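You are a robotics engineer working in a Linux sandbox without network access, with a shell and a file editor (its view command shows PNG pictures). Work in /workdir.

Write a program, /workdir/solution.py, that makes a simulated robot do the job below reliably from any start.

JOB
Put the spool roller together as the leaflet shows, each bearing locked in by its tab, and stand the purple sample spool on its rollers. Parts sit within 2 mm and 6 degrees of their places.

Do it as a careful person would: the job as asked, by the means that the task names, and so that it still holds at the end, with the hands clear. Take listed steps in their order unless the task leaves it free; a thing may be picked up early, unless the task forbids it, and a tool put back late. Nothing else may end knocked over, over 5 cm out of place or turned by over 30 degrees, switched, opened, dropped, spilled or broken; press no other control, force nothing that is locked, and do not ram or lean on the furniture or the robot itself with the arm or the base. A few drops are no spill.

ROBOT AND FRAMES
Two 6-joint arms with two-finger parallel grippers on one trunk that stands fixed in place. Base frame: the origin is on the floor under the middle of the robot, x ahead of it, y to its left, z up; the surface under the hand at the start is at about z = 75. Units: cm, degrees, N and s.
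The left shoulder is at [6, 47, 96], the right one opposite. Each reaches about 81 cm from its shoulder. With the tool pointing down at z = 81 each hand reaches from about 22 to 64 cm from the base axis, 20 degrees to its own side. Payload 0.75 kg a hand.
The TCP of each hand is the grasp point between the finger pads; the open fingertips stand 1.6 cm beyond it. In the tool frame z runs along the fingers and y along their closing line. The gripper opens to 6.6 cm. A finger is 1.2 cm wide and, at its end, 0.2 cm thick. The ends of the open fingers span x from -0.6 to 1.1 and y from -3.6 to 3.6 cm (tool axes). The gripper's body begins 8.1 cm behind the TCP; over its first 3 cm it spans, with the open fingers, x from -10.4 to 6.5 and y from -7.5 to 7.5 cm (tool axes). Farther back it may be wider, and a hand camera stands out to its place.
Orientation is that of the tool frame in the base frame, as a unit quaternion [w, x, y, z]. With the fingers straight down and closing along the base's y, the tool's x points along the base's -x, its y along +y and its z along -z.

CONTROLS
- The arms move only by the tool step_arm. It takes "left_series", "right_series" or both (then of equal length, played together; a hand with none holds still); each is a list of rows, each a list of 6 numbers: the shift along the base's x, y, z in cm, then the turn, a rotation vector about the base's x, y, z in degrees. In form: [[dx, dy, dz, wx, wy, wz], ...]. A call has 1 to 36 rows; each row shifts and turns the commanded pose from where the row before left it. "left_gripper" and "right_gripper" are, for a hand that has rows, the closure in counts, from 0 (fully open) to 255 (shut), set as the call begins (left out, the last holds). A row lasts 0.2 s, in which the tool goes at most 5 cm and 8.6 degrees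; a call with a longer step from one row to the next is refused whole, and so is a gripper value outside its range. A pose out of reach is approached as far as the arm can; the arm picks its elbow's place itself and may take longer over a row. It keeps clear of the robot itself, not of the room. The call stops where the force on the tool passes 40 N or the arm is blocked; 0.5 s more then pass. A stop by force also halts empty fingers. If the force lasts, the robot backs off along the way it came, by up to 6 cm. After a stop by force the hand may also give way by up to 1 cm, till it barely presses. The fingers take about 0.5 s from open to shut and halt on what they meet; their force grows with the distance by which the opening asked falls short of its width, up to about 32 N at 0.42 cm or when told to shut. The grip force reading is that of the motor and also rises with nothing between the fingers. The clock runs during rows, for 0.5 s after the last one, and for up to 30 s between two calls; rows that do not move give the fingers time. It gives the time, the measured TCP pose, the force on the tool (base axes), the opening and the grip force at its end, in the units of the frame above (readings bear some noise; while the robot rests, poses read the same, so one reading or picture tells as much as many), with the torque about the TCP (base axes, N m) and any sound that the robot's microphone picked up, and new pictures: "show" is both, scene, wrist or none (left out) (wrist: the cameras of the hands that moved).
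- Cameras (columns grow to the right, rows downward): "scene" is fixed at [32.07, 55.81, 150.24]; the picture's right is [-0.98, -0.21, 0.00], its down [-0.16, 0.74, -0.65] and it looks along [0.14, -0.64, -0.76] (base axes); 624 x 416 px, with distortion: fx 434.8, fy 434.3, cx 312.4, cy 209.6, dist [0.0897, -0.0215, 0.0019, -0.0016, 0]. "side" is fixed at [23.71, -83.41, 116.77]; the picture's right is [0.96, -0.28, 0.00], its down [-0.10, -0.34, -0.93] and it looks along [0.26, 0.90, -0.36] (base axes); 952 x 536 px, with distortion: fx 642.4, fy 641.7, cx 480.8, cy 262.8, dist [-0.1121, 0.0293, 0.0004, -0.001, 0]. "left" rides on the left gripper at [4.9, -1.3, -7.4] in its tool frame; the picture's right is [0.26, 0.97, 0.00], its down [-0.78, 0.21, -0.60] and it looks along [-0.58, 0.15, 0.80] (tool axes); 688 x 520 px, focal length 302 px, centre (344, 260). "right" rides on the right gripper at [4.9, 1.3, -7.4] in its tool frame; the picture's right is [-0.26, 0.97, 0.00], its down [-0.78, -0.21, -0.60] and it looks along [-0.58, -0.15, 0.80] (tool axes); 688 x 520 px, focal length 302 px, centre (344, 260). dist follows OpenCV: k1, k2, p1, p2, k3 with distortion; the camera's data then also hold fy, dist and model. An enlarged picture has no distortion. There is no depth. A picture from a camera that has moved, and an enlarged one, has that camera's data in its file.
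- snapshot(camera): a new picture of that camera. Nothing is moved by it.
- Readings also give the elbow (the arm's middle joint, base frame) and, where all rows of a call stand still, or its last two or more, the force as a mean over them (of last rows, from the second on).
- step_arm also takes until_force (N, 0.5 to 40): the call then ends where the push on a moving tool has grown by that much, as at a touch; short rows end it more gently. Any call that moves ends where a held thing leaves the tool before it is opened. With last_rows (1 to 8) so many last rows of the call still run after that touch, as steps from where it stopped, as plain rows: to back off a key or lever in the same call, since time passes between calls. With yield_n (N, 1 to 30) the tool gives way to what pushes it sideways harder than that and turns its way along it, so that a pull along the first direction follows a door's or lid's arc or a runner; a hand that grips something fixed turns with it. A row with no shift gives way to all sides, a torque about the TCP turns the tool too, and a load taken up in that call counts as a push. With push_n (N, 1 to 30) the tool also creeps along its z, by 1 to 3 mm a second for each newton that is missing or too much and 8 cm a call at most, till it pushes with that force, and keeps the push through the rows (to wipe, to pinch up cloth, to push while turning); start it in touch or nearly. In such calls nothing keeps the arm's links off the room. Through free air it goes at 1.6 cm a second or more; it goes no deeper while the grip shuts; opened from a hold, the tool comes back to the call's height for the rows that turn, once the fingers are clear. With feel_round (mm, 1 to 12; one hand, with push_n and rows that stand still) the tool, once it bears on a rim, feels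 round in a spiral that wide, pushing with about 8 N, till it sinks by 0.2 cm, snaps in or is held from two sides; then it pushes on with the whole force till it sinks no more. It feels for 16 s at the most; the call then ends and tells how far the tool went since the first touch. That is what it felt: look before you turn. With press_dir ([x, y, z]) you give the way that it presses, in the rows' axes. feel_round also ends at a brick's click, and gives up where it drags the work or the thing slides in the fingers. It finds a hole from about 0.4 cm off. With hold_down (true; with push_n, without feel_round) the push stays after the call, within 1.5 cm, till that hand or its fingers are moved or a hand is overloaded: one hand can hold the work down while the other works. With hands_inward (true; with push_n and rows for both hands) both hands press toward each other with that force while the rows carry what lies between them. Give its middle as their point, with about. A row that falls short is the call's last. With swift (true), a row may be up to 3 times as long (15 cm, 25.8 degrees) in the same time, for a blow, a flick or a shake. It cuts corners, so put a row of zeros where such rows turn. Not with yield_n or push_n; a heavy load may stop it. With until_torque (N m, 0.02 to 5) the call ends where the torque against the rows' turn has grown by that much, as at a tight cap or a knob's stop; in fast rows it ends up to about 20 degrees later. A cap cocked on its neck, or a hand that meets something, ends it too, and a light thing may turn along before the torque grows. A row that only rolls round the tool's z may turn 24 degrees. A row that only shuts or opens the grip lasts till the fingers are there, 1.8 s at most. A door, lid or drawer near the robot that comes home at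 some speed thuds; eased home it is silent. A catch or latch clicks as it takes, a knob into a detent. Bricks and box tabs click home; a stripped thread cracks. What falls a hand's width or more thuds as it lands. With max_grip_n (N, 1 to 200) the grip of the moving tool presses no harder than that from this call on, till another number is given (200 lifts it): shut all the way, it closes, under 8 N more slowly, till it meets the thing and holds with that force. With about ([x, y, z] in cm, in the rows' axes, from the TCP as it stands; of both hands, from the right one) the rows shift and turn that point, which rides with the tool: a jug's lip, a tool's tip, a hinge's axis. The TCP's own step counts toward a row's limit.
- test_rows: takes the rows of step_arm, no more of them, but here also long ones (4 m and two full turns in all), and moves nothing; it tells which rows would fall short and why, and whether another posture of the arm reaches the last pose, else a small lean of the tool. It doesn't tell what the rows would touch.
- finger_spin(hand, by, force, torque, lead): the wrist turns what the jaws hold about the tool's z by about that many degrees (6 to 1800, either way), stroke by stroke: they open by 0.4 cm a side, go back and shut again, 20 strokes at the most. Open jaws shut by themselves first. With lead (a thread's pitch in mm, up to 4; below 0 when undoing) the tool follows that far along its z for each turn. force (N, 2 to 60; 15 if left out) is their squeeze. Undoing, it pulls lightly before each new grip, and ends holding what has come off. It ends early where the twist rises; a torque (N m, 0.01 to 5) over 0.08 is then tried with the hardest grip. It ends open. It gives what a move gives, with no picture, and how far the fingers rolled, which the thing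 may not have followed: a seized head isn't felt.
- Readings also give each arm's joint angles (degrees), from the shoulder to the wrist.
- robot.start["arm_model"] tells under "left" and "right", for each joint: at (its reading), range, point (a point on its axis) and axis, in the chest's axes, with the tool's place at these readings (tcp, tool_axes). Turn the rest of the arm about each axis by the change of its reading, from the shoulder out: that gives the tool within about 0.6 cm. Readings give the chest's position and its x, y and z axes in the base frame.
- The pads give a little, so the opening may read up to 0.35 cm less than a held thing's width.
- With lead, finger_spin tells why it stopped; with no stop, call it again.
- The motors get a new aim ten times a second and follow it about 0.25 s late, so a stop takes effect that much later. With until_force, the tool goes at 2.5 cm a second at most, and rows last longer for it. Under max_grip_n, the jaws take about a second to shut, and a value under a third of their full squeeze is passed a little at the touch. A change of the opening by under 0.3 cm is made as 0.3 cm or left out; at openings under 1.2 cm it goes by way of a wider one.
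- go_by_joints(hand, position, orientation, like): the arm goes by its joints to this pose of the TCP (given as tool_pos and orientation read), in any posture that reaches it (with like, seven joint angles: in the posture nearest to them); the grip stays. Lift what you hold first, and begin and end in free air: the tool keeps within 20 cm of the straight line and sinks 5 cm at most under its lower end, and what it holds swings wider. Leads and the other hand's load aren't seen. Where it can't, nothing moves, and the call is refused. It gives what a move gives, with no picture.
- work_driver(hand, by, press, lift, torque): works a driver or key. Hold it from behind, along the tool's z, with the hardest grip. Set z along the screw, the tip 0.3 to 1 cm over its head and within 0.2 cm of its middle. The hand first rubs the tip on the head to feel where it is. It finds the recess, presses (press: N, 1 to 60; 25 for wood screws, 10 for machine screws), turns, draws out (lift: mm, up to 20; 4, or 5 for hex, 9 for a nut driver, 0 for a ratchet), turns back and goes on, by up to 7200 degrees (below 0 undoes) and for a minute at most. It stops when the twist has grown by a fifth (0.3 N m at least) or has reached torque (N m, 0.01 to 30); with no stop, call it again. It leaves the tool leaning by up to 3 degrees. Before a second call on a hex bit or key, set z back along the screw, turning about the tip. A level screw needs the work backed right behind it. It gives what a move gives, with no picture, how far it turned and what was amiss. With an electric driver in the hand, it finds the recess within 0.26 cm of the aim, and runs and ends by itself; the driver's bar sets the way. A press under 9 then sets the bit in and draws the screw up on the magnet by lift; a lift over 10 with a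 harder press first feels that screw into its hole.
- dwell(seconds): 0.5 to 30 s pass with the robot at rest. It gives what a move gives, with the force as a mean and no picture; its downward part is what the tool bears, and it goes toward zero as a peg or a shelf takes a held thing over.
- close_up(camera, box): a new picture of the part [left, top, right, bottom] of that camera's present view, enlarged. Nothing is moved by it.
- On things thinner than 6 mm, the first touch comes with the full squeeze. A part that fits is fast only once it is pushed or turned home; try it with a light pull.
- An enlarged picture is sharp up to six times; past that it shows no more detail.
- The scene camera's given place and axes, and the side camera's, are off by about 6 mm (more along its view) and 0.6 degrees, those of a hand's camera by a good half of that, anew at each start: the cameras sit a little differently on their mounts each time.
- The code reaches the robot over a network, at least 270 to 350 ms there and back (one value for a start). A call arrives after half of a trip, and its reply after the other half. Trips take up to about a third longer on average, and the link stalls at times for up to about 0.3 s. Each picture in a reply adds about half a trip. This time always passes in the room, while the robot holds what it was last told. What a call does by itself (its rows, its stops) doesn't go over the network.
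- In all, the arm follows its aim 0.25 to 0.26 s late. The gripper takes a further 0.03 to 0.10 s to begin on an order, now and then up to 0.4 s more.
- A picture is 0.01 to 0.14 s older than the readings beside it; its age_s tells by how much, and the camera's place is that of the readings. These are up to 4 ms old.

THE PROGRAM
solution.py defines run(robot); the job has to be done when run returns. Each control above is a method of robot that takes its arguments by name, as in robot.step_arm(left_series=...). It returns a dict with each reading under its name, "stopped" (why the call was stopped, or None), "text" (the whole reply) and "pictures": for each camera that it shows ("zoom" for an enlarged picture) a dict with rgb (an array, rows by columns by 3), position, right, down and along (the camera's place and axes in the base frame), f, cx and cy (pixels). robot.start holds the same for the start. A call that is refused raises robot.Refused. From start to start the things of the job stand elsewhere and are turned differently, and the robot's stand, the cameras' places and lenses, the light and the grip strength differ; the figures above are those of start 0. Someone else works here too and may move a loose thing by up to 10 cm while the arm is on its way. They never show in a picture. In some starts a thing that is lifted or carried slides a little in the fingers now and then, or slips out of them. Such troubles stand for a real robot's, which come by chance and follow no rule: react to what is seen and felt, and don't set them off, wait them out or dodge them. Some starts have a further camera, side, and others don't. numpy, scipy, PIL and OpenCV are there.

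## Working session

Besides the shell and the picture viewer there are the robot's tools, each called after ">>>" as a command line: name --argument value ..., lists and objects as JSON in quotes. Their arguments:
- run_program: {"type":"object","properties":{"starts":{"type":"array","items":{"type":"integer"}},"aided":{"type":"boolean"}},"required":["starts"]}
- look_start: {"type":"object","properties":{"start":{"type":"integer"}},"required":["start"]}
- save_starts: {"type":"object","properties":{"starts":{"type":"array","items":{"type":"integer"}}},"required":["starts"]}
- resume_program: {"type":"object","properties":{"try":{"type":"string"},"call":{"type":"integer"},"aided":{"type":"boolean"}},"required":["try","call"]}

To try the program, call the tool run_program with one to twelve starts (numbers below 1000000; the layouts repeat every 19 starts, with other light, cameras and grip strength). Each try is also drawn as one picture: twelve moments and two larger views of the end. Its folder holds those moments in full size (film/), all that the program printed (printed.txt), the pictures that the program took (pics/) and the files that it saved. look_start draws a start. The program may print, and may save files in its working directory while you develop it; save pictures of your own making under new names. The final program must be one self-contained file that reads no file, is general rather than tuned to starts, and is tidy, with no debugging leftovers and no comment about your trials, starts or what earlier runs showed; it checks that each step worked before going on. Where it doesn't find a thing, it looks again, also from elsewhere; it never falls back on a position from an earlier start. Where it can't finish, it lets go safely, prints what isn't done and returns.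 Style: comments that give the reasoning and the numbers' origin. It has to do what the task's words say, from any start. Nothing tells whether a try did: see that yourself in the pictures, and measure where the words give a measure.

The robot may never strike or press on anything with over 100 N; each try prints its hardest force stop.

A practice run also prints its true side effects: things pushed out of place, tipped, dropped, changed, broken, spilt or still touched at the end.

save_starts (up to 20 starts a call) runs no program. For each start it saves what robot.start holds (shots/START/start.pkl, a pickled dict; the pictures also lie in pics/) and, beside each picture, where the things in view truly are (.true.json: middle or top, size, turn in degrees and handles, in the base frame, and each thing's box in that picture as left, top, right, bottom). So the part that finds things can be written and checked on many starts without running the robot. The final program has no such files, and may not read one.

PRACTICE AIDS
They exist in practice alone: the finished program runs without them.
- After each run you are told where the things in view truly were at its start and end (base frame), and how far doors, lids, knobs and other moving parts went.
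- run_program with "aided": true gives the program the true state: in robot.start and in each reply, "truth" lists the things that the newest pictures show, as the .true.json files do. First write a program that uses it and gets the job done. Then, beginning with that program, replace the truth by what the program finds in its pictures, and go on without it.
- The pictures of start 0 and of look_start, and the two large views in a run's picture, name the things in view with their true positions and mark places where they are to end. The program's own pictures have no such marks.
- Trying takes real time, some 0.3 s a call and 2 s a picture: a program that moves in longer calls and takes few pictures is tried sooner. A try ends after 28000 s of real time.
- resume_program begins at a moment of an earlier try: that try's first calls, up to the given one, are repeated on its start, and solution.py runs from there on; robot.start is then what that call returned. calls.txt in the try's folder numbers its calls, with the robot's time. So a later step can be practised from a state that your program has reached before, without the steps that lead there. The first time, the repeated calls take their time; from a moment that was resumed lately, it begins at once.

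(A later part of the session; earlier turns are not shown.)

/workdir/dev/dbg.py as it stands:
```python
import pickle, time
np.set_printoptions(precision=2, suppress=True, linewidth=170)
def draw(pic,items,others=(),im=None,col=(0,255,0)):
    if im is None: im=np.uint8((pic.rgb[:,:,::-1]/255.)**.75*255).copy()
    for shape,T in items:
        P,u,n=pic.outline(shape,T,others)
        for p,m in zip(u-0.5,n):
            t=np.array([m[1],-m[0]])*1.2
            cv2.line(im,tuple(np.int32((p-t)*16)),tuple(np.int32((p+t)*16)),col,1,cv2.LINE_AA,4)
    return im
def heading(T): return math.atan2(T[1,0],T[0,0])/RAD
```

>>> run_program --starts '[285,286,287,288,289,290,291,292,293,294,295,296]' --aided false

```text
start 285: the program ran to its end; ended at 1960 s after 859 calls; force stops 0; side effects: none; picture: runs/063_start285/film.png
truly, at the start (base frame, cm): roller base middle [52.6, -4.0, 75.7], turned -78.0 degrees; side frame middle [47.2, 10.9, 77.9], turned 91.0 degrees; roller middle [53.2, 19.4, 76.7], turned -89.0 degrees; small bearing middle [42.0, 16.1, 76.5], turned -89.0 degrees; locking tab middle [41.4, 20.9, 77.2], turned -89.0 degrees; small bearing middle [47.0, 16.3, 76.5], turned -89.0 degrees; locking tab middle [46.9, 21.1, 77.2], turned -89.0 degrees; side frame middle [46.5, -18.5, 77.9], turned -93.0 degrees; roller middle [53.3, -31.1, 76.7], turned -123.0 degrees; small bearing middle [42.8, -22.0, 76.5], turned -51.0 degrees; locking tab middle [42.3, -33.4, 75.9], turned 32.0 degrees; small bearing middle [46.3, -23.8, 76.5], turned -93.0 degrees; locking tab middle [46.4, -33.1, 75.9], turned -10.0 degrees; filament guide middle [46.7, 31.3, 77.7], turned -89.0 degrees; sample spool middle [45.5, -39.6, 82.0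], turned -93.0 degrees; roller tray middle [46.9, 23.3, 75.6], turned -89.0 degrees
truly, at the end (base frame, cm): roller base middle [42.9, -2.5, 75.7], turned -88.0 degrees; side frame middle [42.8, 1.8, 77.9], turned 92.0 degrees; roller middle [46.0, -2.4, 78.8], turned -88.0 degrees; small bearing middle [45.8, 1.4, 78.8], turned -88.0 degrees; locking tab middle [45.8, 2.0, 80.0], turned -88.0 degrees; small bearing middle [39.8, 1.2, 78.8], turned -88.0 degrees; locking tab middle [39.8, 1.8, 80.0], turned -88.0 degrees; side frame middle [43.1, -6.8, 77.9], turned -88.0 degrees; roller middle [39.9, -2.6, 78.8], turned 92.0 degrees; small bearing middle [40.0, -6.4, 78.8], turned 92.0 degrees; locking tab middle [40.1, -7.0, 80.0], turned 92.0 degrees; small bearing middle [46.1, -6.2, 78.8], turned 92.0 degrees; locking tab middle [46.1, -6.8, 80.0], turned 92.0 degrees; filament guide middle [37.3, -2.6, 77.7], turned 92.0 degrees; sample spool middle [42.9, -2.4, 85.5], turned -88.0 degrees; spool tray middle [45.9, -30.8, 75.6], turned -93.0 degrees
truly, parts that move: brass insert slides from 0 (shut) to 3 (open) mm: 0 at the start, 0 to 0 on the way, 0 at the end
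Trying again: stopped in row 3 (right hand): the held thing left the tool; the commanded pose is now the measured one
Trying again: the spool does not sit right
The spool roller is put together, and the spool stands on its rollers.

start 286: the program ran to its end; ended at 1577 s after 705 calls; force stops 0; side effects: none; picture: runs/063_start286/film.png
truly, at the start (base frame, cm): roller base middle [55.2, 6.9, 75.7], turned 79.0 degrees; side frame middle [45.3, 22.1, 77.9], turned 88.0 degrees; roller middle [51.8, 30.2, 76.7], turned -92.0 degrees; small bearing middle [40.5, 27.6, 76.5], turned -92.0 degrees; locking tab middle [40.2, 32.4, 77.2], turned -92.0 degrees; small bearing middle [45.5, 27.4, 76.5], turned -92.0 degrees; locking tab middle [45.7, 32.2, 77.2], turned -92.0 degrees; side frame middle [46.4, -9.5, 77.9], turned -86.0 degrees; roller middle [53.1, -17.5, 76.7], turned -86.0 degrees; small bearing middle [41.7, -15.2, 76.5], turned -86.0 degrees; locking tab middle [41.6, -20.0, 77.2], turned -86.0 degrees; small bearing middle [45.7, -16.8, 76.5], turned 98.0 degrees; locking tab middle [48.8, -24.0, 75.9], turned -21.0 degrees; filament guide middle [46.0, 42.4, 77.7], turned -92.0 degrees; sample spool middle [47.9, -30.6, 82.0], turned -86.0 degrees; spool tray middle [47.2, -21.9, 75.6], turned -86.0 degrees
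truly, at the end (base frame, cm): roller base middle [41.8, 5.2, 75.7], turned 90.0 degrees; side frame middle [41.8, 9.5, 77.9], turned 90.0 degrees; roller middle [38.8, 5.2, 78.8], turned -90.0 degrees; small bearing middle [44.8, 9.1, 78.8], turned -90.0 degrees; locking tab middle [44.8, 9.6, 80.0], turned -90.0 degrees; small bearing middle [38.8, 9.0, 78.8], turned -90.0 degrees; locking tab middle [38.8, 9.6, 80.0], turned -90.0 degrees; side frame middle [41.8, 0.9, 77.9], turned -90.0 degrees; roller middle [44.9, 5.2, 78.8], turned -90.0 degrees; small bearing middle [44.8, 1.4, 78.8], turned 90.0 degrees; locking tab middle [38.8, 0.8, 80.0], turned -90.0 degrees; small bearing middle [38.8, 1.4, 78.8], turned -90.0 degrees; locking tab middle [44.8, 0.8, 80.0], turned 90.0 degrees; filament guide middle [47.4, 5.2, 77.7], turned -90.0 degrees; sample spool middle [41.8, 5.3, 85.5], turned -90.0 degrees; roller tray middle [45.9, 34.3, 75.6], turned -91.0 degrees
truly, parts that move: brass insert slides from 0 (shut) to 3 (open) mm: 0 at the start, 0 to 0 on the way, 0 at the end
Trying again: the roller does not go in
The spool roller is put together, and the spool stands on its rollers.

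start 287: the program ran to its end; ended at 1798 s after 795 calls; force stops 0; side effects: none; picture: runs/063_start287/film.png
truly, at the start (base frame, cm): roller base middle [62.9, -7.7, 75.7], turned -74.0 degrees; side frame middle [49.7, 8.3, 77.9], turned 90.0 degrees; roller middle [55.9, 16.6, 76.7], turned -90.0 degrees; small bearing middle [44.7, 13.7, 76.5], turned -90.0 degrees; locking tab middle [44.2, 18.5, 77.2], turned -90.0 degrees; small bearing middle [49.7, 13.6, 76.5], turned -90.0 degrees; locking tab middle [49.7, 18.4, 77.2], turned -90.0 degrees; side frame middle [52.9, -23.8, 77.9], turned -93.0 degrees; roller middle [58.7, -32.4, 76.7], turned -93.0 degrees; small bearing middle [47.7, -28.9, 76.5], turned -93.0 degrees; locking tab middle [47.0, -33.7, 77.2], turned -93.0 degrees; small bearing middle [54.2, -30.9, 76.5], turned 57.0 degrees; locking tab middle [50.7, -39.4, 75.9], turned -27.0 degrees; filament guide middle [49.7, 28.6, 77.7], turned -90.0 degrees; sample spool middle [52.1, -44.9, 82.0], turned -93.0 degrees; roller tray middle [49.7, 20.6, 75.6], turned -90.0 degrees
truly, at the end (base frame, cm): roller base middle [45.9, -6.1, 75.7], turned -88.0 degrees; side frame middle [45.8, -1.8, 77.9], turned 92.0 degrees; roller middle [48.9, -6.0, 78.8], turned -88.0 degrees; small bearing middle [48.8, -2.1, 78.8], turned -88.0 degrees; locking tab middle [48.8, -1.6, 80.0], turned -88.0 degrees; small bearing middle [42.8, -2.3, 78.8], turned -88.0 degrees; locking tab middle [42.7, -1.7, 80.0], turned -88.0 degrees; side frame middle [46.0, -10.3, 77.9], turned -88.0 degrees; roller middle [42.9, -6.2, 78.8], turned 92.0 degrees; small bearing middle [43.0, -10.0, 78.8], turned 92.0 degrees; locking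 tab middle [43.1, -10.5, 80.0], turned -88.0 degrees; locking tab middle [49.0, -10.4, 80.0], turned 92.0 degrees; filament guide middle [40.3, -6.2, 77.7], turned -88.0 degrees; sample spool middle [45.9, -6.1, 85.5], turned -88.0 degrees; spool tray middle [52.3, -36.1, 75.6], turned -92.0 degrees; roller tray middle [49.8, 20.5, 75.6], turned -90.0 degrees
The spool roller is put together, and the spool stands on its rollers.

start 288: the program ran to its end; ended at 1703 s after 732 calls; force stops 0; side effects: none; picture: runs/063_start288/film.png
truly, at the start (base frame, cm): roller base middle [36.0, -3.9, 75.7], turned -88.0 degrees; side frame middle [32.6, 10.0, 77.9], turned 94.0 degrees; roller middle [38.1, 18.7, 76.7], turned -86.0 degrees; small bearing middle [27.2, 14.9, 76.5], turned -86.0 degrees; locking tab middle [26.3, 19.7, 77.2], turned -86.0 degrees; small bearing middle [32.2, 15.3, 76.5], turned -86.0 degrees; locking tab middle [31.8, 20.1, 77.2], turned -86.0 degrees; side frame middle [31.8, -19.2, 77.9], turned -90.0 degrees; roller middle [38.3, -26.5, 76.7], turned -177.0 degrees; small bearing middle [26.8, -24.5, 76.5], turned -90.0 degrees; locking tab middle [26.3, -29.3, 77.2], turned -90.0 degrees; locking tab middle [35.0, -34.5, 75.9], turned -26.0 degrees; filament guide middle [31.1, 30.2, 77.7], turned -86.0 degrees; sample spool middle [31.9, -40.3, 82.0], turned -90.0 degrees; roller tray middle [31.7, 22.3, 75.6], turned -86.0 degrees; leaflet middle [62.6, -6.5, 91.9], turned -90.0 degrees
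truly, at the end (base frame, cm): roller base middle [35.7, -3.7, 75.7], turned -88.0 degrees; side frame middle [35.6, 0.6, 77.9], turned 92.0 degrees; roller middle [38.7, -3.7, 78.8], turned -88.0 degrees; small bearing middle [38.6, 0.2, 78.8], turned 91.0 degrees; locking tab middle [32.6, 0.6, 80.0], turned -88.0 degrees; small bearing middle [32.6, 0.1, 78.8], turned 92.0 degrees; locking tab middle [38.6, 0.8, 80.0], turned -89.0 degrees; side frame middle [35.8, -8.0, 77.9], turned -88.0 degrees; roller middle [32.7, -3.8, 78.8], turned -88.0 degrees; small bearing middle [38.8, -7.4, 78.8], turned 92.0 degrees; locking tab middle [32.8, -8.2, 80.0], turned -88.0 degrees; small bearing middle [32.8, -7.6, 78.8], turned -88.0 degrees; locking tab middle [38.8, -8.0, 80.0], turned 92.0 degrees; filament guide middle [30.1, -3.8, 77.7], turned -89.0 degrees; sample spool middle [35.7, -3.6, 85.5], turned 92.0 degrees; spool tray middle [31.9, -31.5, 75.6], turned -90.0 degrees
truly, parts that move: brass insert slides from 0 (shut) to 3 (open) mm: 0 at the start, 0 to 0 on the way, 0 at the end; insert press knob slides from 0 (shut) to 75 (open) mm: -0 at the start, -0 to -0 on the way, -0 at the end
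The spool roller is put together, and the spool stands on its rollers.

start 289: the program ran to its end; ended at 1714 s after 776 calls; force stops 0; side effects: none; picture: runs/063_start289/film.png
truly, at the start (base frame, cm): roller base middle [45.1, -7.2, 75.7], turned 81.0 degrees; side frame middle [45.9, 6.6, 77.9], turned 93.0 degrees; roller middle [51.7, 15.3, 76.7], turned -87.0 degrees; small bearing middle [40.7, 11.7, 76.5], turned -87.0 degrees; locking tab middle [39.9, 16.5, 77.2], turned -87.0 degrees; small bearing middle [45.7, 12.0, 76.5], turned -87.0 degrees; locking tab middle [45.4, 16.8, 77.2], turned -87.0 degrees; side frame middle [48.1, -25.0, 77.9], turned -93.0 degrees; roller middle [55.9, -32.1, 76.7], turned -83.0 degrees; small bearing middle [42.8, -30.1, 76.5], turned -93.0 degrees; locking tab middle [41.5, -38.6, 75.9], turned -63.0 degrees; small bearing middle [49.7, -33.0, 76.5], turned -144.0 degrees; locking tab middle [46.3, -39.2, 75.9], turned 132.0 degrees; filament guide middle [44.9, 27.0, 77.7], turned -87.0 degrees; sample spool middle [47.0, -46.1, 82.0], turned -93.0 degrees; roller tray middle [45.3, 19.0, 75.6], turned -87.0 degrees
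truly, at the end (base frame, cm): roller base middle [42.1, -6.7, 75.7], turned -90.0 degrees; side frame middle [42.1, -2.4, 77.9], turned 90.0 degrees; roller middle [45.2, -6.7, 78.8], turned -90.0 degrees; small bearing middle [45.1, -2.8, 78.8], turned -90.0 degrees; locking tab middle [45.1, -2.3, 80.0], turned -90.0 degrees; small bearing middle [39.1, -2.9, 78.8], turned -90.0 degrees; locking tab middle [39.1, -2.3, 80.0], turned -90.0 degrees; side frame middle [42.1, -11.0, 77.9], turned -90.0 degrees; roller middle [39.1, -6.7, 78.8], turned 90.0 degrees; small bearing middle [39.1, -10.5, 78.8], turned 90.0 degrees; locking tab middle [45.2, -11.0, 80.0], turned 90.0 degrees; small bearing middle [45.2, -10.5, 78.8], turned 90.0 degrees; locking tab middle [39.2, -11.0, 80.0], turned 90.0 degrees; filament guide middle [36.5, -6.7, 77.7], turned -89.0 degrees; sample spool middle [42.1, -6.6, 85.5], turned 91.0 degrees; spool tray middle [47.4, -37.3, 75.6], turned -93.0 degrees
The spool roller is put together, and the spool stands on its rollers.

start 290: the program ran to its end; ended at 1636 s after 704 calls; force stops 0; side effects: none; picture: runs/063_start290/film.png
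truly, at the start (base frame, cm): roller base middle [41.5, -13.9, 75.7], turned -107.0 degrees; side frame middle [43.7, 0.8, 77.9], turned 89.0 degrees; roller middle [50.0, 9.0, 76.7], turned -91.0 degrees; small bearing middle [38.7, 6.2, 76.5], turned -91.0 degrees; locking tab middle [38.4, 11.0, 77.2], turned -91.0 degrees; small bearing middle [43.7, 6.1, 76.5], turned -91.0 degrees; locking tab middle [43.9, 10.9, 77.2], turned -91.0 degrees; side frame middle [41.0, -29.1, 77.9], turned -87.0 degrees; roller middle [47.6, -37.2, 76.7], turned -87.0 degrees; small bearing middle [36.2, -34.7, 76.5], turned -87.0 degrees; locking tab middle [36.0, -39.5, 77.2], turned -87.0 degrees; small bearing middle [41.2, -34.4, 76.5], turned -87.0 degrees; locking tab middle [41.5, -39.2, 77.2], turned -87.0 degrees; filament guide middle [44.1, 21.1, 77.7], turned -91.0 degrees; sample spool middle [42.1, -50.2, 82.0], turned -87.0 degrees; roller tray middle [43.9, 13.1, 75.6], turned -91.0 degrees
truly, at the end (base frame, cm): roller base middle [37.4, -12.6, 75.7], turned -92.0 degrees; side frame middle [37.3, -16.9, 77.9], turned -92.0 degrees; roller middle [34.4, -12.5, 78.8], turned -92.0 degrees; small bearing middle [40.3, -16.5, 78.8], turned -92.0 degrees; locking tab middle [40.6, -8.3, 80.0], turned -92.0 degrees; small bearing middle [40.6, -8.9, 78.8], turned -92.0 degrees; locking tab middle [34.6, -8.1, 80.0], turned -92.0 degrees; side frame middle [37.6, -8.3, 77.9], turned 88.0 degrees; roller middle [40.5, -12.7, 78.8], turned 88.0 degrees; small bearing middle [34.6, -8.7, 78.8], turned -92.0 degrees; locking tab middle [34.3, -16.9, 80.0], turned -92.0 degrees; small bearing middle [34.3, -16.3, 78.8], turned 88.0 degrees; locking tab middle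 [40.3, -17.0, 80.0], turned 88.0 degrees; filament guide middle [31.8, -12.4, 77.7], turned 88.0 degrees; sample spool middle [37.5, -12.5, 85.5], turned -92.0 degrees; spool tray middle [41.6, -41.4, 75.6], turned -87.0 degrees
The spool roller is put together, and the spool stands on its rollers.

start 291: the program ran to its end; ended at 1830 s after 814 calls; force stops 0; side effects: none; picture: runs/063_start291/film.png
truly, at the start (base frame, cm): roller base middle [52.9, -3.5, 75.7], turned 178.0 degrees; side frame middle [46.8, 10.2, 77.9], turned 89.0 degrees; roller middle [53.1, 18.5, 76.7], turned -91.0 degrees; small bearing middle [41.9, 15.7, 76.5], turned -91.0 degrees; locking tab middle [41.5, 20.5, 77.2], turned -91.0 degrees; small bearing middle [46.9, 15.6, 76.5], turned -91.0 degrees; locking tab middle [47.0, 20.4, 77.2], turned -91.0 degrees; side frame middle [46.8, -19.2, 77.9], turned -90.0 degrees; roller middle [53.0, -27.5, 76.7], turned -90.0 degrees; small bearing middle [40.9, -22.7, 76.5], turned 144.0 degrees; locking tab middle [41.3, -29.3, 77.2], turned -90.0 degrees; small bearing middle [46.8, -24.5, 76.5], turned -90.0 degrees; locking tab middle [44.3, -32.5, 75.9], turned -76.0 degrees; filament guide middle [47.1, 30.6, 77.7], turned -91.0 degrees; sample spool middle [46.9, -40.3, 82.0], turned -90.0 degrees; roller tray middle [47.0, 22.6, 75.6], turned -91.0 degrees
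truly, at the end (base frame, cm): roller base middle [42.8, -2.8, 75.7], turned -90.0 degrees; side frame middle [42.9, 1.5, 77.9], turned 90.0 degrees; roller middle [45.9, -2.9, 78.8], turned -90.0 degrees; small bearing middle [45.9, 1.0, 78.8], turned -90.0 degrees; locking tab middle [45.9, 1.6, 80.0], turned -90.0 degrees; small bearing middle [39.8, 1.0, 78.8], turned -91.0 degrees; locking tab middle [39.9, 1.6, 80.0], turned -90.0 degrees; side frame middle [42.8, -7.1, 77.9], turned -90.0 degrees; roller middle [39.8, -2.8, 78.8], turned 90.0 degrees; small bearing middle [39.8, -6.6, 78.8], turned -91.0 degrees; locking tab middle [45.8, -7.2, 80.0], turned -90.0 degrees; small bearing middle [45.8, -6.7, 78.8], turned 90.0 degrees; locking tab middle [39.8, -7.1, 80.0], turned 90.0 degrees; filament guide middle [37.3, -2.8, 77.7], turned -91.0 degrees; sample spool middle [42.9, -2.8, 85.5], turned -90.0 degrees; spool tray middle [46.8, -31.5, 75.6], turned -90.0 degrees
truly, parts that move: brass insert slides from 0 (shut) to 3 (open) mm: 0 at the start, 0 to 0 on the way, 0 at the end
The spool roller is put together, and the spool stands on its rollers.

start 292: the program ran to its end; ended at 1970 s after 861 calls; force stops 0; side effects: none; picture: runs/063_start292/film.png
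truly, at the start (base frame, cm): roller base middle [50.1, -4.6, 75.7], turned 72.0 degrees; side frame middle [51.7, 10.5, 77.9], turned 95.0 degrees; roller middle [57.1, 19.3, 76.7], turned -85.0 degrees; small bearing middle [46.2, 15.4, 76.5], turned -85.0 degrees; locking tab middle [45.3, 20.1, 77.2], turned -85.0 degrees; small bearing middle [51.2, 15.8, 76.5], turned -85.0 degrees; locking tab middle [50.8, 20.6, 77.2], turned -85.0 degrees; side frame middle [51.8, -19.2, 77.9], turned -90.0 degrees; roller middle [58.0, -27.5, 76.7], turned -90.0 degrees; small bearing middle [46.8, -26.6, 76.5], turned 52.0 degrees; locking tab middle [46.3, -29.3, 77.2], turned -90.0 degrees; small bearing middle [53.6, -24.6, 76.5], turned 1.0 degrees; locking tab middle [53.7, -30.4, 76.3], turned 121.0 degrees; filament guide middle [49.9, 30.8, 77.7], turned -85.0 degrees; sample spool middle [51.9, -40.3, 82.0], turned -90.0 degrees; roller tray middle [50.6, 22.8, 75.6], turned -85.0 degrees
truly, at the end (base frame, cm): roller base middle [47.9, -3.0, 75.7], turned -91.0 degrees; side frame middle [48.0, 1.4, 77.9], turned 89.0 degrees; roller middle [50.9, -3.0, 78.8], turned -91.0 degrees; small bearing middle [51.0, 0.8, 78.8], turned -91.0 degrees; locking tab middle [51.0, 1.4, 80.0], turned -91.0 degrees; small bearing middle [44.9, 0.9, 78.8], turned -91.0 degrees; locking tab middle [45.0, 1.4, 80.0], turned -91.0 degrees; side frame middle [47.8, -7.2, 77.9], turned -91.0 degrees; roller middle [44.8, -2.9, 78.8], turned 89.0 degrees; small bearing middle [50.8, -6.8, 78.8], turned -91.0 degrees; locking tab middle [44.8, -7.3, 80.0], turned -91.0 degrees; small bearing middle [44.8, -6.8, 78.8], turned 89.0 degrees; locking tab middle [50.8, -7.4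, 80.0], turned 89.0 degrees; filament guide middle [42.3, -2.9, 77.7], turned 89.0 degrees; sample spool middle [47.9, -3.0, 85.5], turned 89.0 degrees; spool tray middle [51.8, -31.5, 75.6], turned -90.0 degrees
truly, parts that move: brass insert slides from 0 (shut) to 3 (open) mm: 0 at the start, 0 to 0 on the way, 0 at the end
The spool roller is put together, and the spool stands on its rollers.

start 293: the program ran to its end; ended at 1684 s after 751 calls; force stops 0; side effects: none; picture: runs/063_start293/film.png
truly, at the start (base frame, cm): roller base middle [43.4, -0.5, 75.7], turned -92.0 degrees; side frame middle [34.6, 12.4, 77.9], turned 91.0 degrees; roller middle [40.7, 20.9, 76.7], turned -89.0 degrees; small bearing middle [29.5, 17.7, 76.5], turned -89.0 degrees; locking tab middle [28.9, 22.4, 77.2], turned -89.0 degrees; small bearing middle [34.5, 17.8, 76.5], turned -89.0 degrees; locking tab middle [34.4, 22.6, 77.2], turned -89.0 degrees; side frame middle [36.8, -14.2, 77.9], turned -90.0 degrees; roller middle [43.0, -22.5, 76.7], turned -90.0 degrees; small bearing middle [31.8, -19.5, 76.5], turned -90.0 degrees; locking tab middle [31.3, -24.3, 77.2], turned -90.0 degrees; small bearing middle [39.3, -20.9, 76.5], turned 76.0 degrees; locking tab middle [33.9, -29.0, 75.9], turned 159.0 degrees; filament guide middle [34.2, 32.7, 77.7], turned -89.0 degrees; sample spool middle [36.9, -35.3, 82.0], turned -90.0 degrees; roller tray middle [34.4, 24.8, 75.6], turned -89.0 degrees
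truly, at the end (base frame, cm): roller base middle [34.2, 0.1, 75.7], turned -90.0 degrees; side frame middle [34.2, 4.4, 77.9], turned 90.0 degrees; roller middle [31.2, 0.0, 78.8], turned -89.0 degrees; small bearing middle [37.2, 4.0, 78.8], turned 90.0 degrees; locking tab middle [37.2, 4.5, 80.0], turned -90.0 degrees; small bearing middle [31.2, 4.0, 78.8], turned 90.0 degrees; locking tab middle [31.2, 4.5, 80.0], turned -90.0 degrees; side frame middle [34.3, -4.2, 77.9], turned -90.0 degrees; roller middle [37.3, 0.1, 78.8], turned 91.0 degrees; small bearing middle [31.3, -3.7, 78.8], turned 90.0 degrees; locking tab middle [37.3, -4.2, 80.0], turned -90.0 degrees; small bearing middle [37.3, -3.7, 78.8], turned -89.0 degrees; locking tab middle [31.3, -4.3, 80.0], turned 90.0 degrees; filament guide middle [28.7, 0.0, 77.7], turned -90.0 degrees; sample spool middle [34.2, 0.1, 85.5], turned -89.0 degrees; spool tray middle [36.8, -26.5, 75.6], turned -90.0 degrees
truly, parts that move: brass insert slides from 0 (shut) to 3 (open) mm: 0 at the start, 0 to 0 on the way, 0 at the end
The spool roller is put together, and the spool stands on its rollers.

start 294: the program ran to its end; ended at 1561 s after 703 calls; force stops 0; side effects: none; picture: runs/063_start294/film.png
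truly, at the start (base frame, cm): roller base middle [35.3, -0.3, 75.7], turned -85.0 degrees; side frame middle [32.7, 12.9, 77.9], turned 88.0 degrees; roller middle [39.1, 21.0, 76.7], turned -92.0 degrees; small bearing middle [27.8, 18.4, 76.5], turned -92.0 degrees; locking tab middle [27.5, 23.2, 77.2], turned -92.0 degrees; small bearing middle [32.8, 18.2, 76.5], turned -92.0 degrees; locking tab middle [33.0, 23.0, 77.2], turned -92.0 degrees; side frame middle [32.0, -15.2, 77.9], turned -91.0 degrees; roller middle [38.1, -23.7, 76.7], turned -91.0 degrees; small bearing middle [26.9, -20.4, 76.5], turned -91.0 degrees; locking tab middle [26.3, -25.2, 77.2], turned -91.0 degrees; small bearing middle [31.9, -20.5, 76.5], turned -91.0 degrees; locking tab middle [31.8, -25.3, 77.2], turned -91.0 degrees; filament guide middle [33.3, 33.2, 77.7], turned -92.0 degrees; sample spool middle [31.7, -36.3, 82.0], turned -91.0 degrees; spool tray middle [31.8, -27.5, 75.6], turned -91.0 degrees
truly, at the end (base frame, cm): roller base middle [35.5, -0.7, 75.7], turned -85.0 degrees; side frame middle [35.1, 3.6, 77.9], turned 95.0 degrees; roller middle [38.5, -0.3, 78.8], turned -85.0 degrees; small bearing middle [38.1, 3.5, 78.8], turned 95.0 degrees; locking tab middle [32.1, 3.4, 80.0], turned -85.0 degrees; locking tab middle [38.1, 3.9, 80.0], turned -85.0 degrees; side frame middle [35.9, -5.0, 77.9], turned -85.0 degrees; roller middle [32.5, -0.9, 78.8], turned 95.0 degrees; small bearing middle [38.9, -4.2, 78.8], turned 95.0 degrees; locking tab middle [38.9, -4.8, 80.0], turned -85.0 degrees; small bearing middle [32.9, -4.8, 78.8], turned 95.0 degrees; locking tab middle [33.0, -5.3, 80.0], turned 95.0 degrees; filament guide middle [29.9, -1.3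, 77.7], turned 95.0 degrees; sample spool middle [35.5, -0.6, 85.5], turned 95.0 degrees; spool tray middle [31.7, -27.5, 75.6], turned -91.0 degrees; roller tray middle [33.3, 25.2, 75.6], turned -92.0 degrees
truly, parts that move: insert press knob slides from 0 (shut) to 75 (open) mm: -0 at the start, -0 to -0 on the way, -0 at the end; brass insert slides from 0 (shut) to 3 (open) mm: 0 at the start, 0 to 0 on the way, 0 at the end
The spool roller is put together, and the spool stands on its rollers.

start 295: the program ran to its end; ended at 1708 s after 759 calls; force stops 0; side effects: none; picture: runs/063_start295/film.png
truly, at the start (base frame, cm): roller base middle [52.9, -7.8, 75.7], turned 165.0 degrees; side frame middle [48.6, 7.3, 77.9], turned 90.0 degrees; roller middle [54.7, 15.7, 76.7], turned -90.0 degrees; small bearing middle [43.5, 12.6, 76.5], turned -90.0 degrees; locking tab middle [43.0, 17.4, 77.2], turned -90.0 degrees; small bearing middle [48.5, 12.7, 76.5], turned -90.0 degrees; locking tab middle [48.5, 17.5, 77.2], turned -90.0 degrees; side frame middle [46.8, -24.2, 77.9], turned -90.0 degrees; roller middle [53.0, -32.5, 76.7], turned -90.0 degrees; small bearing middle [41.8, -29.5, 76.5], turned -90.0 degrees; locking tab middle [41.3, -34.3, 77.2], turned -90.0 degrees; small bearing middle [46.8, -29.5, 76.5], turned -90.0 degrees; locking tab middle [46.8, -34.3, 77.2], turned -90.0 degrees; filament guide middle [48.5, 27.7, 77.7], turned -90.0 degrees; sample spool middle [46.7, -46.3, 82.0], turned -86.0 degrees; roller tray middle [48.5, 19.7, 75.6], turned -90.0 degrees
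truly, at the end (base frame, cm): roller base middle [42.5, -6.4, 75.7], turned -88.0 degrees; side frame middle [42.4, -2.1, 77.9], turned 92.0 degrees; roller middle [45.6, -6.4, 78.8], turned -88.0 degrees; small bearing middle [45.4, -2.5, 78.8], turned -88.0 degrees; locking tab middle [45.4, -2.0, 80.0], turned -89.0 degrees; locking tab middle [39.4, -2.2, 80.0], turned -88.0 degrees; side frame middle [42.7, -10.8, 77.9], turned -88.0 degrees; roller middle [39.5, -6.6, 78.8], turned 92.0 degrees; small bearing middle [39.6, -10.4, 78.8], turned -88.0 degrees; locking tab middle [45.6, -10.7, 80.0], turned -88.0 degrees; small bearing middle [45.7, -10.2, 78.8], turned -88.0 degrees; locking tab middle [39.7, -10.9, 80.0], turned 92.0 degrees; filament guide middle [36.9, -6.6, 77.7], turned -87.0 degrees; sample spool middle [42.5, -6.5, 85.5], turned 92.0 degrees; spool tray middle [46.9, -36.5, 75.6], turned -90.0 degrees; roller tray middle [48.7, 19.6, 75.6], turned -90.0 degrees
The spool roller is put together, and the spool stands on its rollers.

start 296: the program ran to its end; ended at 1645 s after 730 calls; force stops 0; side effects: none; picture: runs/063_start296/film.png
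truly, at the start (base frame, cm): roller base middle [55.5, 5.1, 75.7], turned -163.0 degrees; side frame middle [45.4, 19.0, 77.9], turned 90.0 degrees; roller middle [51.7, 27.3, 76.7], turned -90.0 degrees; small bearing middle [40.4, 24.4, 76.5], turned -90.0 degrees; locking tab middle [40.0, 29.2, 77.2], turned -90.0 degrees; small bearing middle [45.4, 24.4, 76.5], turned -90.0 degrees; locking tab middle [45.5, 29.2, 77.2], turned -90.0 degrees; side frame middle [46.8, -9.2, 77.9], turned -90.0 degrees; roller middle [53.0, -17.5, 76.7], turned -90.0 degrees; small bearing middle [41.8, -14.5, 76.5], turned -90.0 degrees; locking tab middle [44.4, -23.6, 75.9], turned 140.0 degrees; small bearing middle [46.8, -14.5, 76.5], turned -90.0 degrees; locking tab middle [46.8, -19.3, 77.2], turned -90.0 degrees; filament guide middle [45.5, 39.4, 77.7], turned -90.0 degrees; sample spool middle [46.9, -30.3, 82.0], turned -90.0 degrees; roller tray middle [45.5, 31.4, 75.6], turned -90.0 degrees
truly, at the end (base frame, cm): roller base middle [41.4, 3.3, 75.7], turned -91.0 degrees; side frame middle [41.5, 7.6, 77.9], turned 89.0 degrees; roller middle [38.4, 3.4, 78.8], turned -91.0 degrees; small bearing middle [44.5, 7.1, 78.8], turned -91.0 degrees; locking tab middle [44.5, 7.6, 80.0], turned -91.0 degrees; small bearing middle [38.5, 7.3, 78.8], turned 89.0 degrees; locking tab middle [38.5, 7.8, 80.0], turned -91.0 degrees; side frame middle [41.3, -1.0, 77.9], turned -91.0 degrees; roller middle [44.5, 3.2, 78.8], turned -91.0 degrees; small bearing middle [38.3, -0.4, 78.8], turned 89.0 degrees; locking tab middle [44.3, -1.1, 80.0], turned 89.0 degrees; small bearing middle [44.4, -0.5, 78.8], turned 89.0 degrees; locking tab middle [38.4, -1.0,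 80.0], turned 89.0 degrees; filament guide middle [35.8, 3.4, 77.7], turned -91.0 degrees; sample spool middle [41.4, 3.5, 85.5], turned -91.0 degrees; roller tray middle [45.5, 31.4, 75.6], turned -90.0 degrees
truly, parts that move: brass insert slides from 0 (shut) to 3 (open) mm: 0 at the start, 0 to 0 on the way, 0 at the end
The spool roller is put together, and the spool stands on its rollers.
```

```bash
cd /workdir/runs; ls 063_start296/pics | tail -8; ls 063_start296/film | tail -4; cat 063_start296/pics/$(ls 063_start296/pics | grep json | tail -1); echo; cat ../dev/ld.py; grep -h "sits.*spool" 061*/log.txt 058*/log.txt 054*/log.txt | cut -c1-110
```

```text
768_zoom.json
768_zoom.png
770_zoom.json
770_zoom.png
785_zoom.json
785_zoom.png
786_zoom.json
786_zoom.png
08_1005s.png
09_1238s.png
10_1447s.png
11_1645s.png
{"position": [29.66, -1.0, 109.84], "right": [-0.2171, -0.9725, -0.0839], "down": [-0.9741, 0.2102, 0.0828], "along": [-0.063, 0.0997, -0.993], "f": 717.1, "cx": 465.0, "cy": 616.8, "age_s": 0.108}
import sys,json,glob; sys.path.insert(0,'/workdir/dev')
exec(open('/workdir/dev/lib.py').read()); exec(open('/workdir/dev/dbg.py').read())
_src=open('/workdir/dev/dev.py').read(); exec(_src[:_src.index('def wrap')])
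START=pickle.load(open('/workdir/shots/0/start.pkl','rb'))
class R: start=START; n=0; Refused=KeyError
def load(run,cp): return restore(Job,R(),f'/workdir/runs/{run}/cp_{cp}.pkl')
def pic(arm,run,n,gap=None):
    p,=glob.glob(f'/workdir/runs/{run}/pics/{n}_*.json'); raw=json.load(open(p)); raw['rgb']=cv2.imread(p[:-4]+'png')[:,:,::-1].copy()
    arm.q=arm.solve(shifted(camera_pose(raw),arm.skew)@inv(arm.drawn_mount))
    if gap: arm.gap=gap
    return Picture(raw,arm.tool@arm.mount,arm.fingers()+arm.load(arm.tool))
def picno(run,n):
    k=sum(1 for l in open(f'/workdir/runs/{run}/calls.txt') if l.split()[0].isdigit() and int(l.split()[0])<=n and l.split()[-1] in('close_up','snapshot'))
    return sorted((f.split('/')[-1].split('_')[0] for f in glob.glob(f'/workdir/runs/{run}/pics/*.json') if '/000_' not in f),key=int)[k-1]
  sits 854 right spool True [-0.   -0.06 -0.06  0.25 -0.   -0.07]  sp 0.00 sh 0.97 vw 0.83 col 0.72 p151_sits
  sits 835 right spool False [ 0.04  0.26 -0.1  -0.63 -0.    0.04]  sp 0.00 sh 0.95 vw 0.74 col 0.75 p177_sits
  sits 838 right spool False [-0.02  0.16 -0.11  0.31 -0.    0.04]  sp 0.00 sh 0.97 vw 0.97 col 0.95 p179_sits
  sits 843 left spool False [ 0.07  0.16 -0.07 -0.34  0.    0.15]  sp 0.00 sh 0.98 vw 0.95 col 0.87 p181_sits
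  sits 849 right spool True [-0.1   0.12 -0.06  0.39 -0.    0.21]  sp 0.00 sh 0.98 vw 0.99 col 0.88 p183_sits
  sits 756 right spool True [ 0.01 -0.01 -0.1   0.09  0.   -0.29]  sp 0.00 sh 0.97 vw 0.86 col 0.84 p133_sits
  sits 1005 right spool True [-0.05 -0.06 -0.08  0.49 -0.    0.06]  sp 0.02 sh 0.98 vw 0.99 col 0.78 p193_sits
  sits 745 right spool True [ 0.01  0.02 -0.05  0.43  0.    0.02]  sp 0.01 sh 0.92 vw 0.94 col 0.69 p145_sits
  sits 808 right spool True [ 0.04  0.07 -0.05 -0.34  0.   -0.01]  sp 0.02 sh 0.94 vw 0.91 col 0.67 p143_sits
  sits 705 right spool True [-0.06  0.06 -0.04 -0.44 -0.   -0.37]  sp 0.00 sh 0.99 vw 0.72 col 0.74 p140_sits
  sits 866 right spool True [ 0.08  0.09 -0.08 -0.02  0.    0.3 ]  sp 0.00 sh 0.94 vw 0.94 col 0.73 p156_sits
  sits 728 right spool True [ 0.02  0.02 -0.08  0.19  0.   -0.19]  sp 0.00 sh 0.97 vw 0.82 col 0.68 p135_sits
  sits 750 right spool True [-0.01  0.08 -0.11  0.12 -0.   -0.07]  sp 0.00 sh 0.98 vw 0.89 col 0.79 p140_sits
  sits 740 right spool True [ 0.02  0.14 -0.09 -0.48 -0.   -0.07]  sp 0.00 sh 0.95 vw 0.98 col 0.73 p130_sits
  sits 778 right spool True [ 0.05 -0.01 -0.05 -0.2   0.   -0.19]  sp 0.00 sh 0.95 vw 0.94 col 0.67 p139_sits
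  sits 753 right spool True [ 0.09 -0.07 -0.09 -0.26  0.    0.06]  sp 0.00 sh 0.93 vw 0.94 col 0.76 p138_sits
  sits 714 right spool True [-0.01 -0.02 -0.11  0.01  0.   -0.21]  sp 0.00 sh 0.99 vw 0.85 col 0.71 p136_sits
  sits 699 right spool True [ 0.08  0.09 -0.07 -0.39 -0.    0.  ]  sp 0.00 sh 0.95 vw 0.98 col 0.67 p128_sits
  sits 892 right spool True [ 0.03  0.12 -0.06 -0.18 -0.   -0.29]  sp 0.01 sh 0.94 vw 0.91 col 0.61 p157_sits
  sits 833 right spool True [ 0.01  0.   -0.09  0.26 -0.    0.02]  sp 0.00 sh 0.95 vw 0.90 col 0.79 p150_sits
  sits 794 right spool True [ 0.01 -0.1  -0.08  0.35  0.   -0.01]  sp 0.00 sh 0.96 vw 0.99 col 0.78 p139_sits
  sits 672 right spool True [ 0.07  0.03 -0.07  0.15 -0.    0.07]  sp 0.02 sh 0.95 vw 0.96 col 0.72 p128_sits
  sits 702 right spool True [-0.04 -0.06 -0.1   0.08 -0.    0.06]  sp 0.00 sh 0.99 vw 0.83 col 0.73 p135_sits
  sits 801 right spool False [ 0.05  0.17 -0.06  0.26 -0.   -0.01]  sp 0.00 sh 1.00 vw 0.79 col 0.83 p146_sits
  sits 807 left spool False [ 0.03  0.22 -0.07 -0.17 -0.   -0.03]  sp 0.00 sh 0.97 vw 0.95 col 0.96 p148_sits
  sits 812 right spool False [ 0.06  0.2  -0.08  0.28 -0.    0.08]  sp 0.00 sh 0.99 vw 0.99 col 0.72 p150_sits
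  sits 818 left spool False [-0.05  0.24 -0.04 -0.52 -0.    0.07]  sp 0.00 sh 0.99 vw 0.95 col 0.90 p152_sits
  sits 854 left spool True [ 0.05 -0.03 -0.02 -0.35 -0.   -0.03]  sp 0.00 sh 0.99 vw 0.92 col 0.84 p159_sits
  sits 805 right spool True [ 0.05 -0.02 -0.08  0.38  0.   -0.1 ]  sp 0.00 sh 0.99 vw 0.72 col 0.84 p152_sits
  sits 687 right spool True [ 0.02  0.07 -0.08  0.12 -0.    0.13]  sp 0.00 sh 0.96 vw 0.99 col 0.64 p128_sits
  sits 788 right spool True [ 0.05  0.05 -0.1   0.25 -0.    0.01]  sp 0.00 sh 1.00 vw 0.98 col 0.86 p176_sits
  sits 793 right spool True [ 0.02  0.14 -0.08  0.05  0.    0.05]  sp 0.00 sh 0.98 vw 0.87 col 0.88 p153_sits
  sits 782 right spool True [-0.01  0.06 -0.07  0.1   0.   -0.23]  sp 0.00 sh 0.99 vw 0.85 col 0.65 p140_sits
  sits 736 right spool True [ 0.04  0.04 -0.11 -0.32 -0.   -0.07]  sp 0.00 sh 0.99 vw 0.98 col 0.75 p144_sits
  sits 770 right spool True [ 0.08  0.23 -0.11 -0.56  0.    0.08]  sp 0.00 sh 0.90 vw 0.94 col 0.73 p135_sits
  sits 815 right spool True [ 0.03 -0.1  -0.07 -0.39 -0.   -0.17]  sp 0.00 sh 0.98 vw 0.76 col 0.65 p182_sits
  sits 824 right spool True [ 0.09 -0.04 -0.11  1.   -0.    0.25]  sp 0.00 sh 0.93 vw 0.97 col 0.78 p165_sits
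  sits 811 right spool True [-0.01  0.16 -0.06  0.24 -0.   -0.25]  sp 0.00 sh 0.98 vw 0.95 col 0.73 p153_sits
  sits 704 right spool True [-0.05  0.08 -0.06 -0.52  0.    0.12]  sp 0.00 sh 0.99 vw 0.77 col 0.69 p135_sits
  sits 749 right spool True [ 0.05  0.15 -0.11 -0.42 -0.   -0.05]  sp 0.00 sh 0.93 vw 0.94 col 0.67 p134_sits
  sits 812 right spool True [ 0.05  0.05 -0.09 -0.31  0.    0.05]  sp 0.00 sh 0.96 vw 0.98 col 0.86 p149_sits
```

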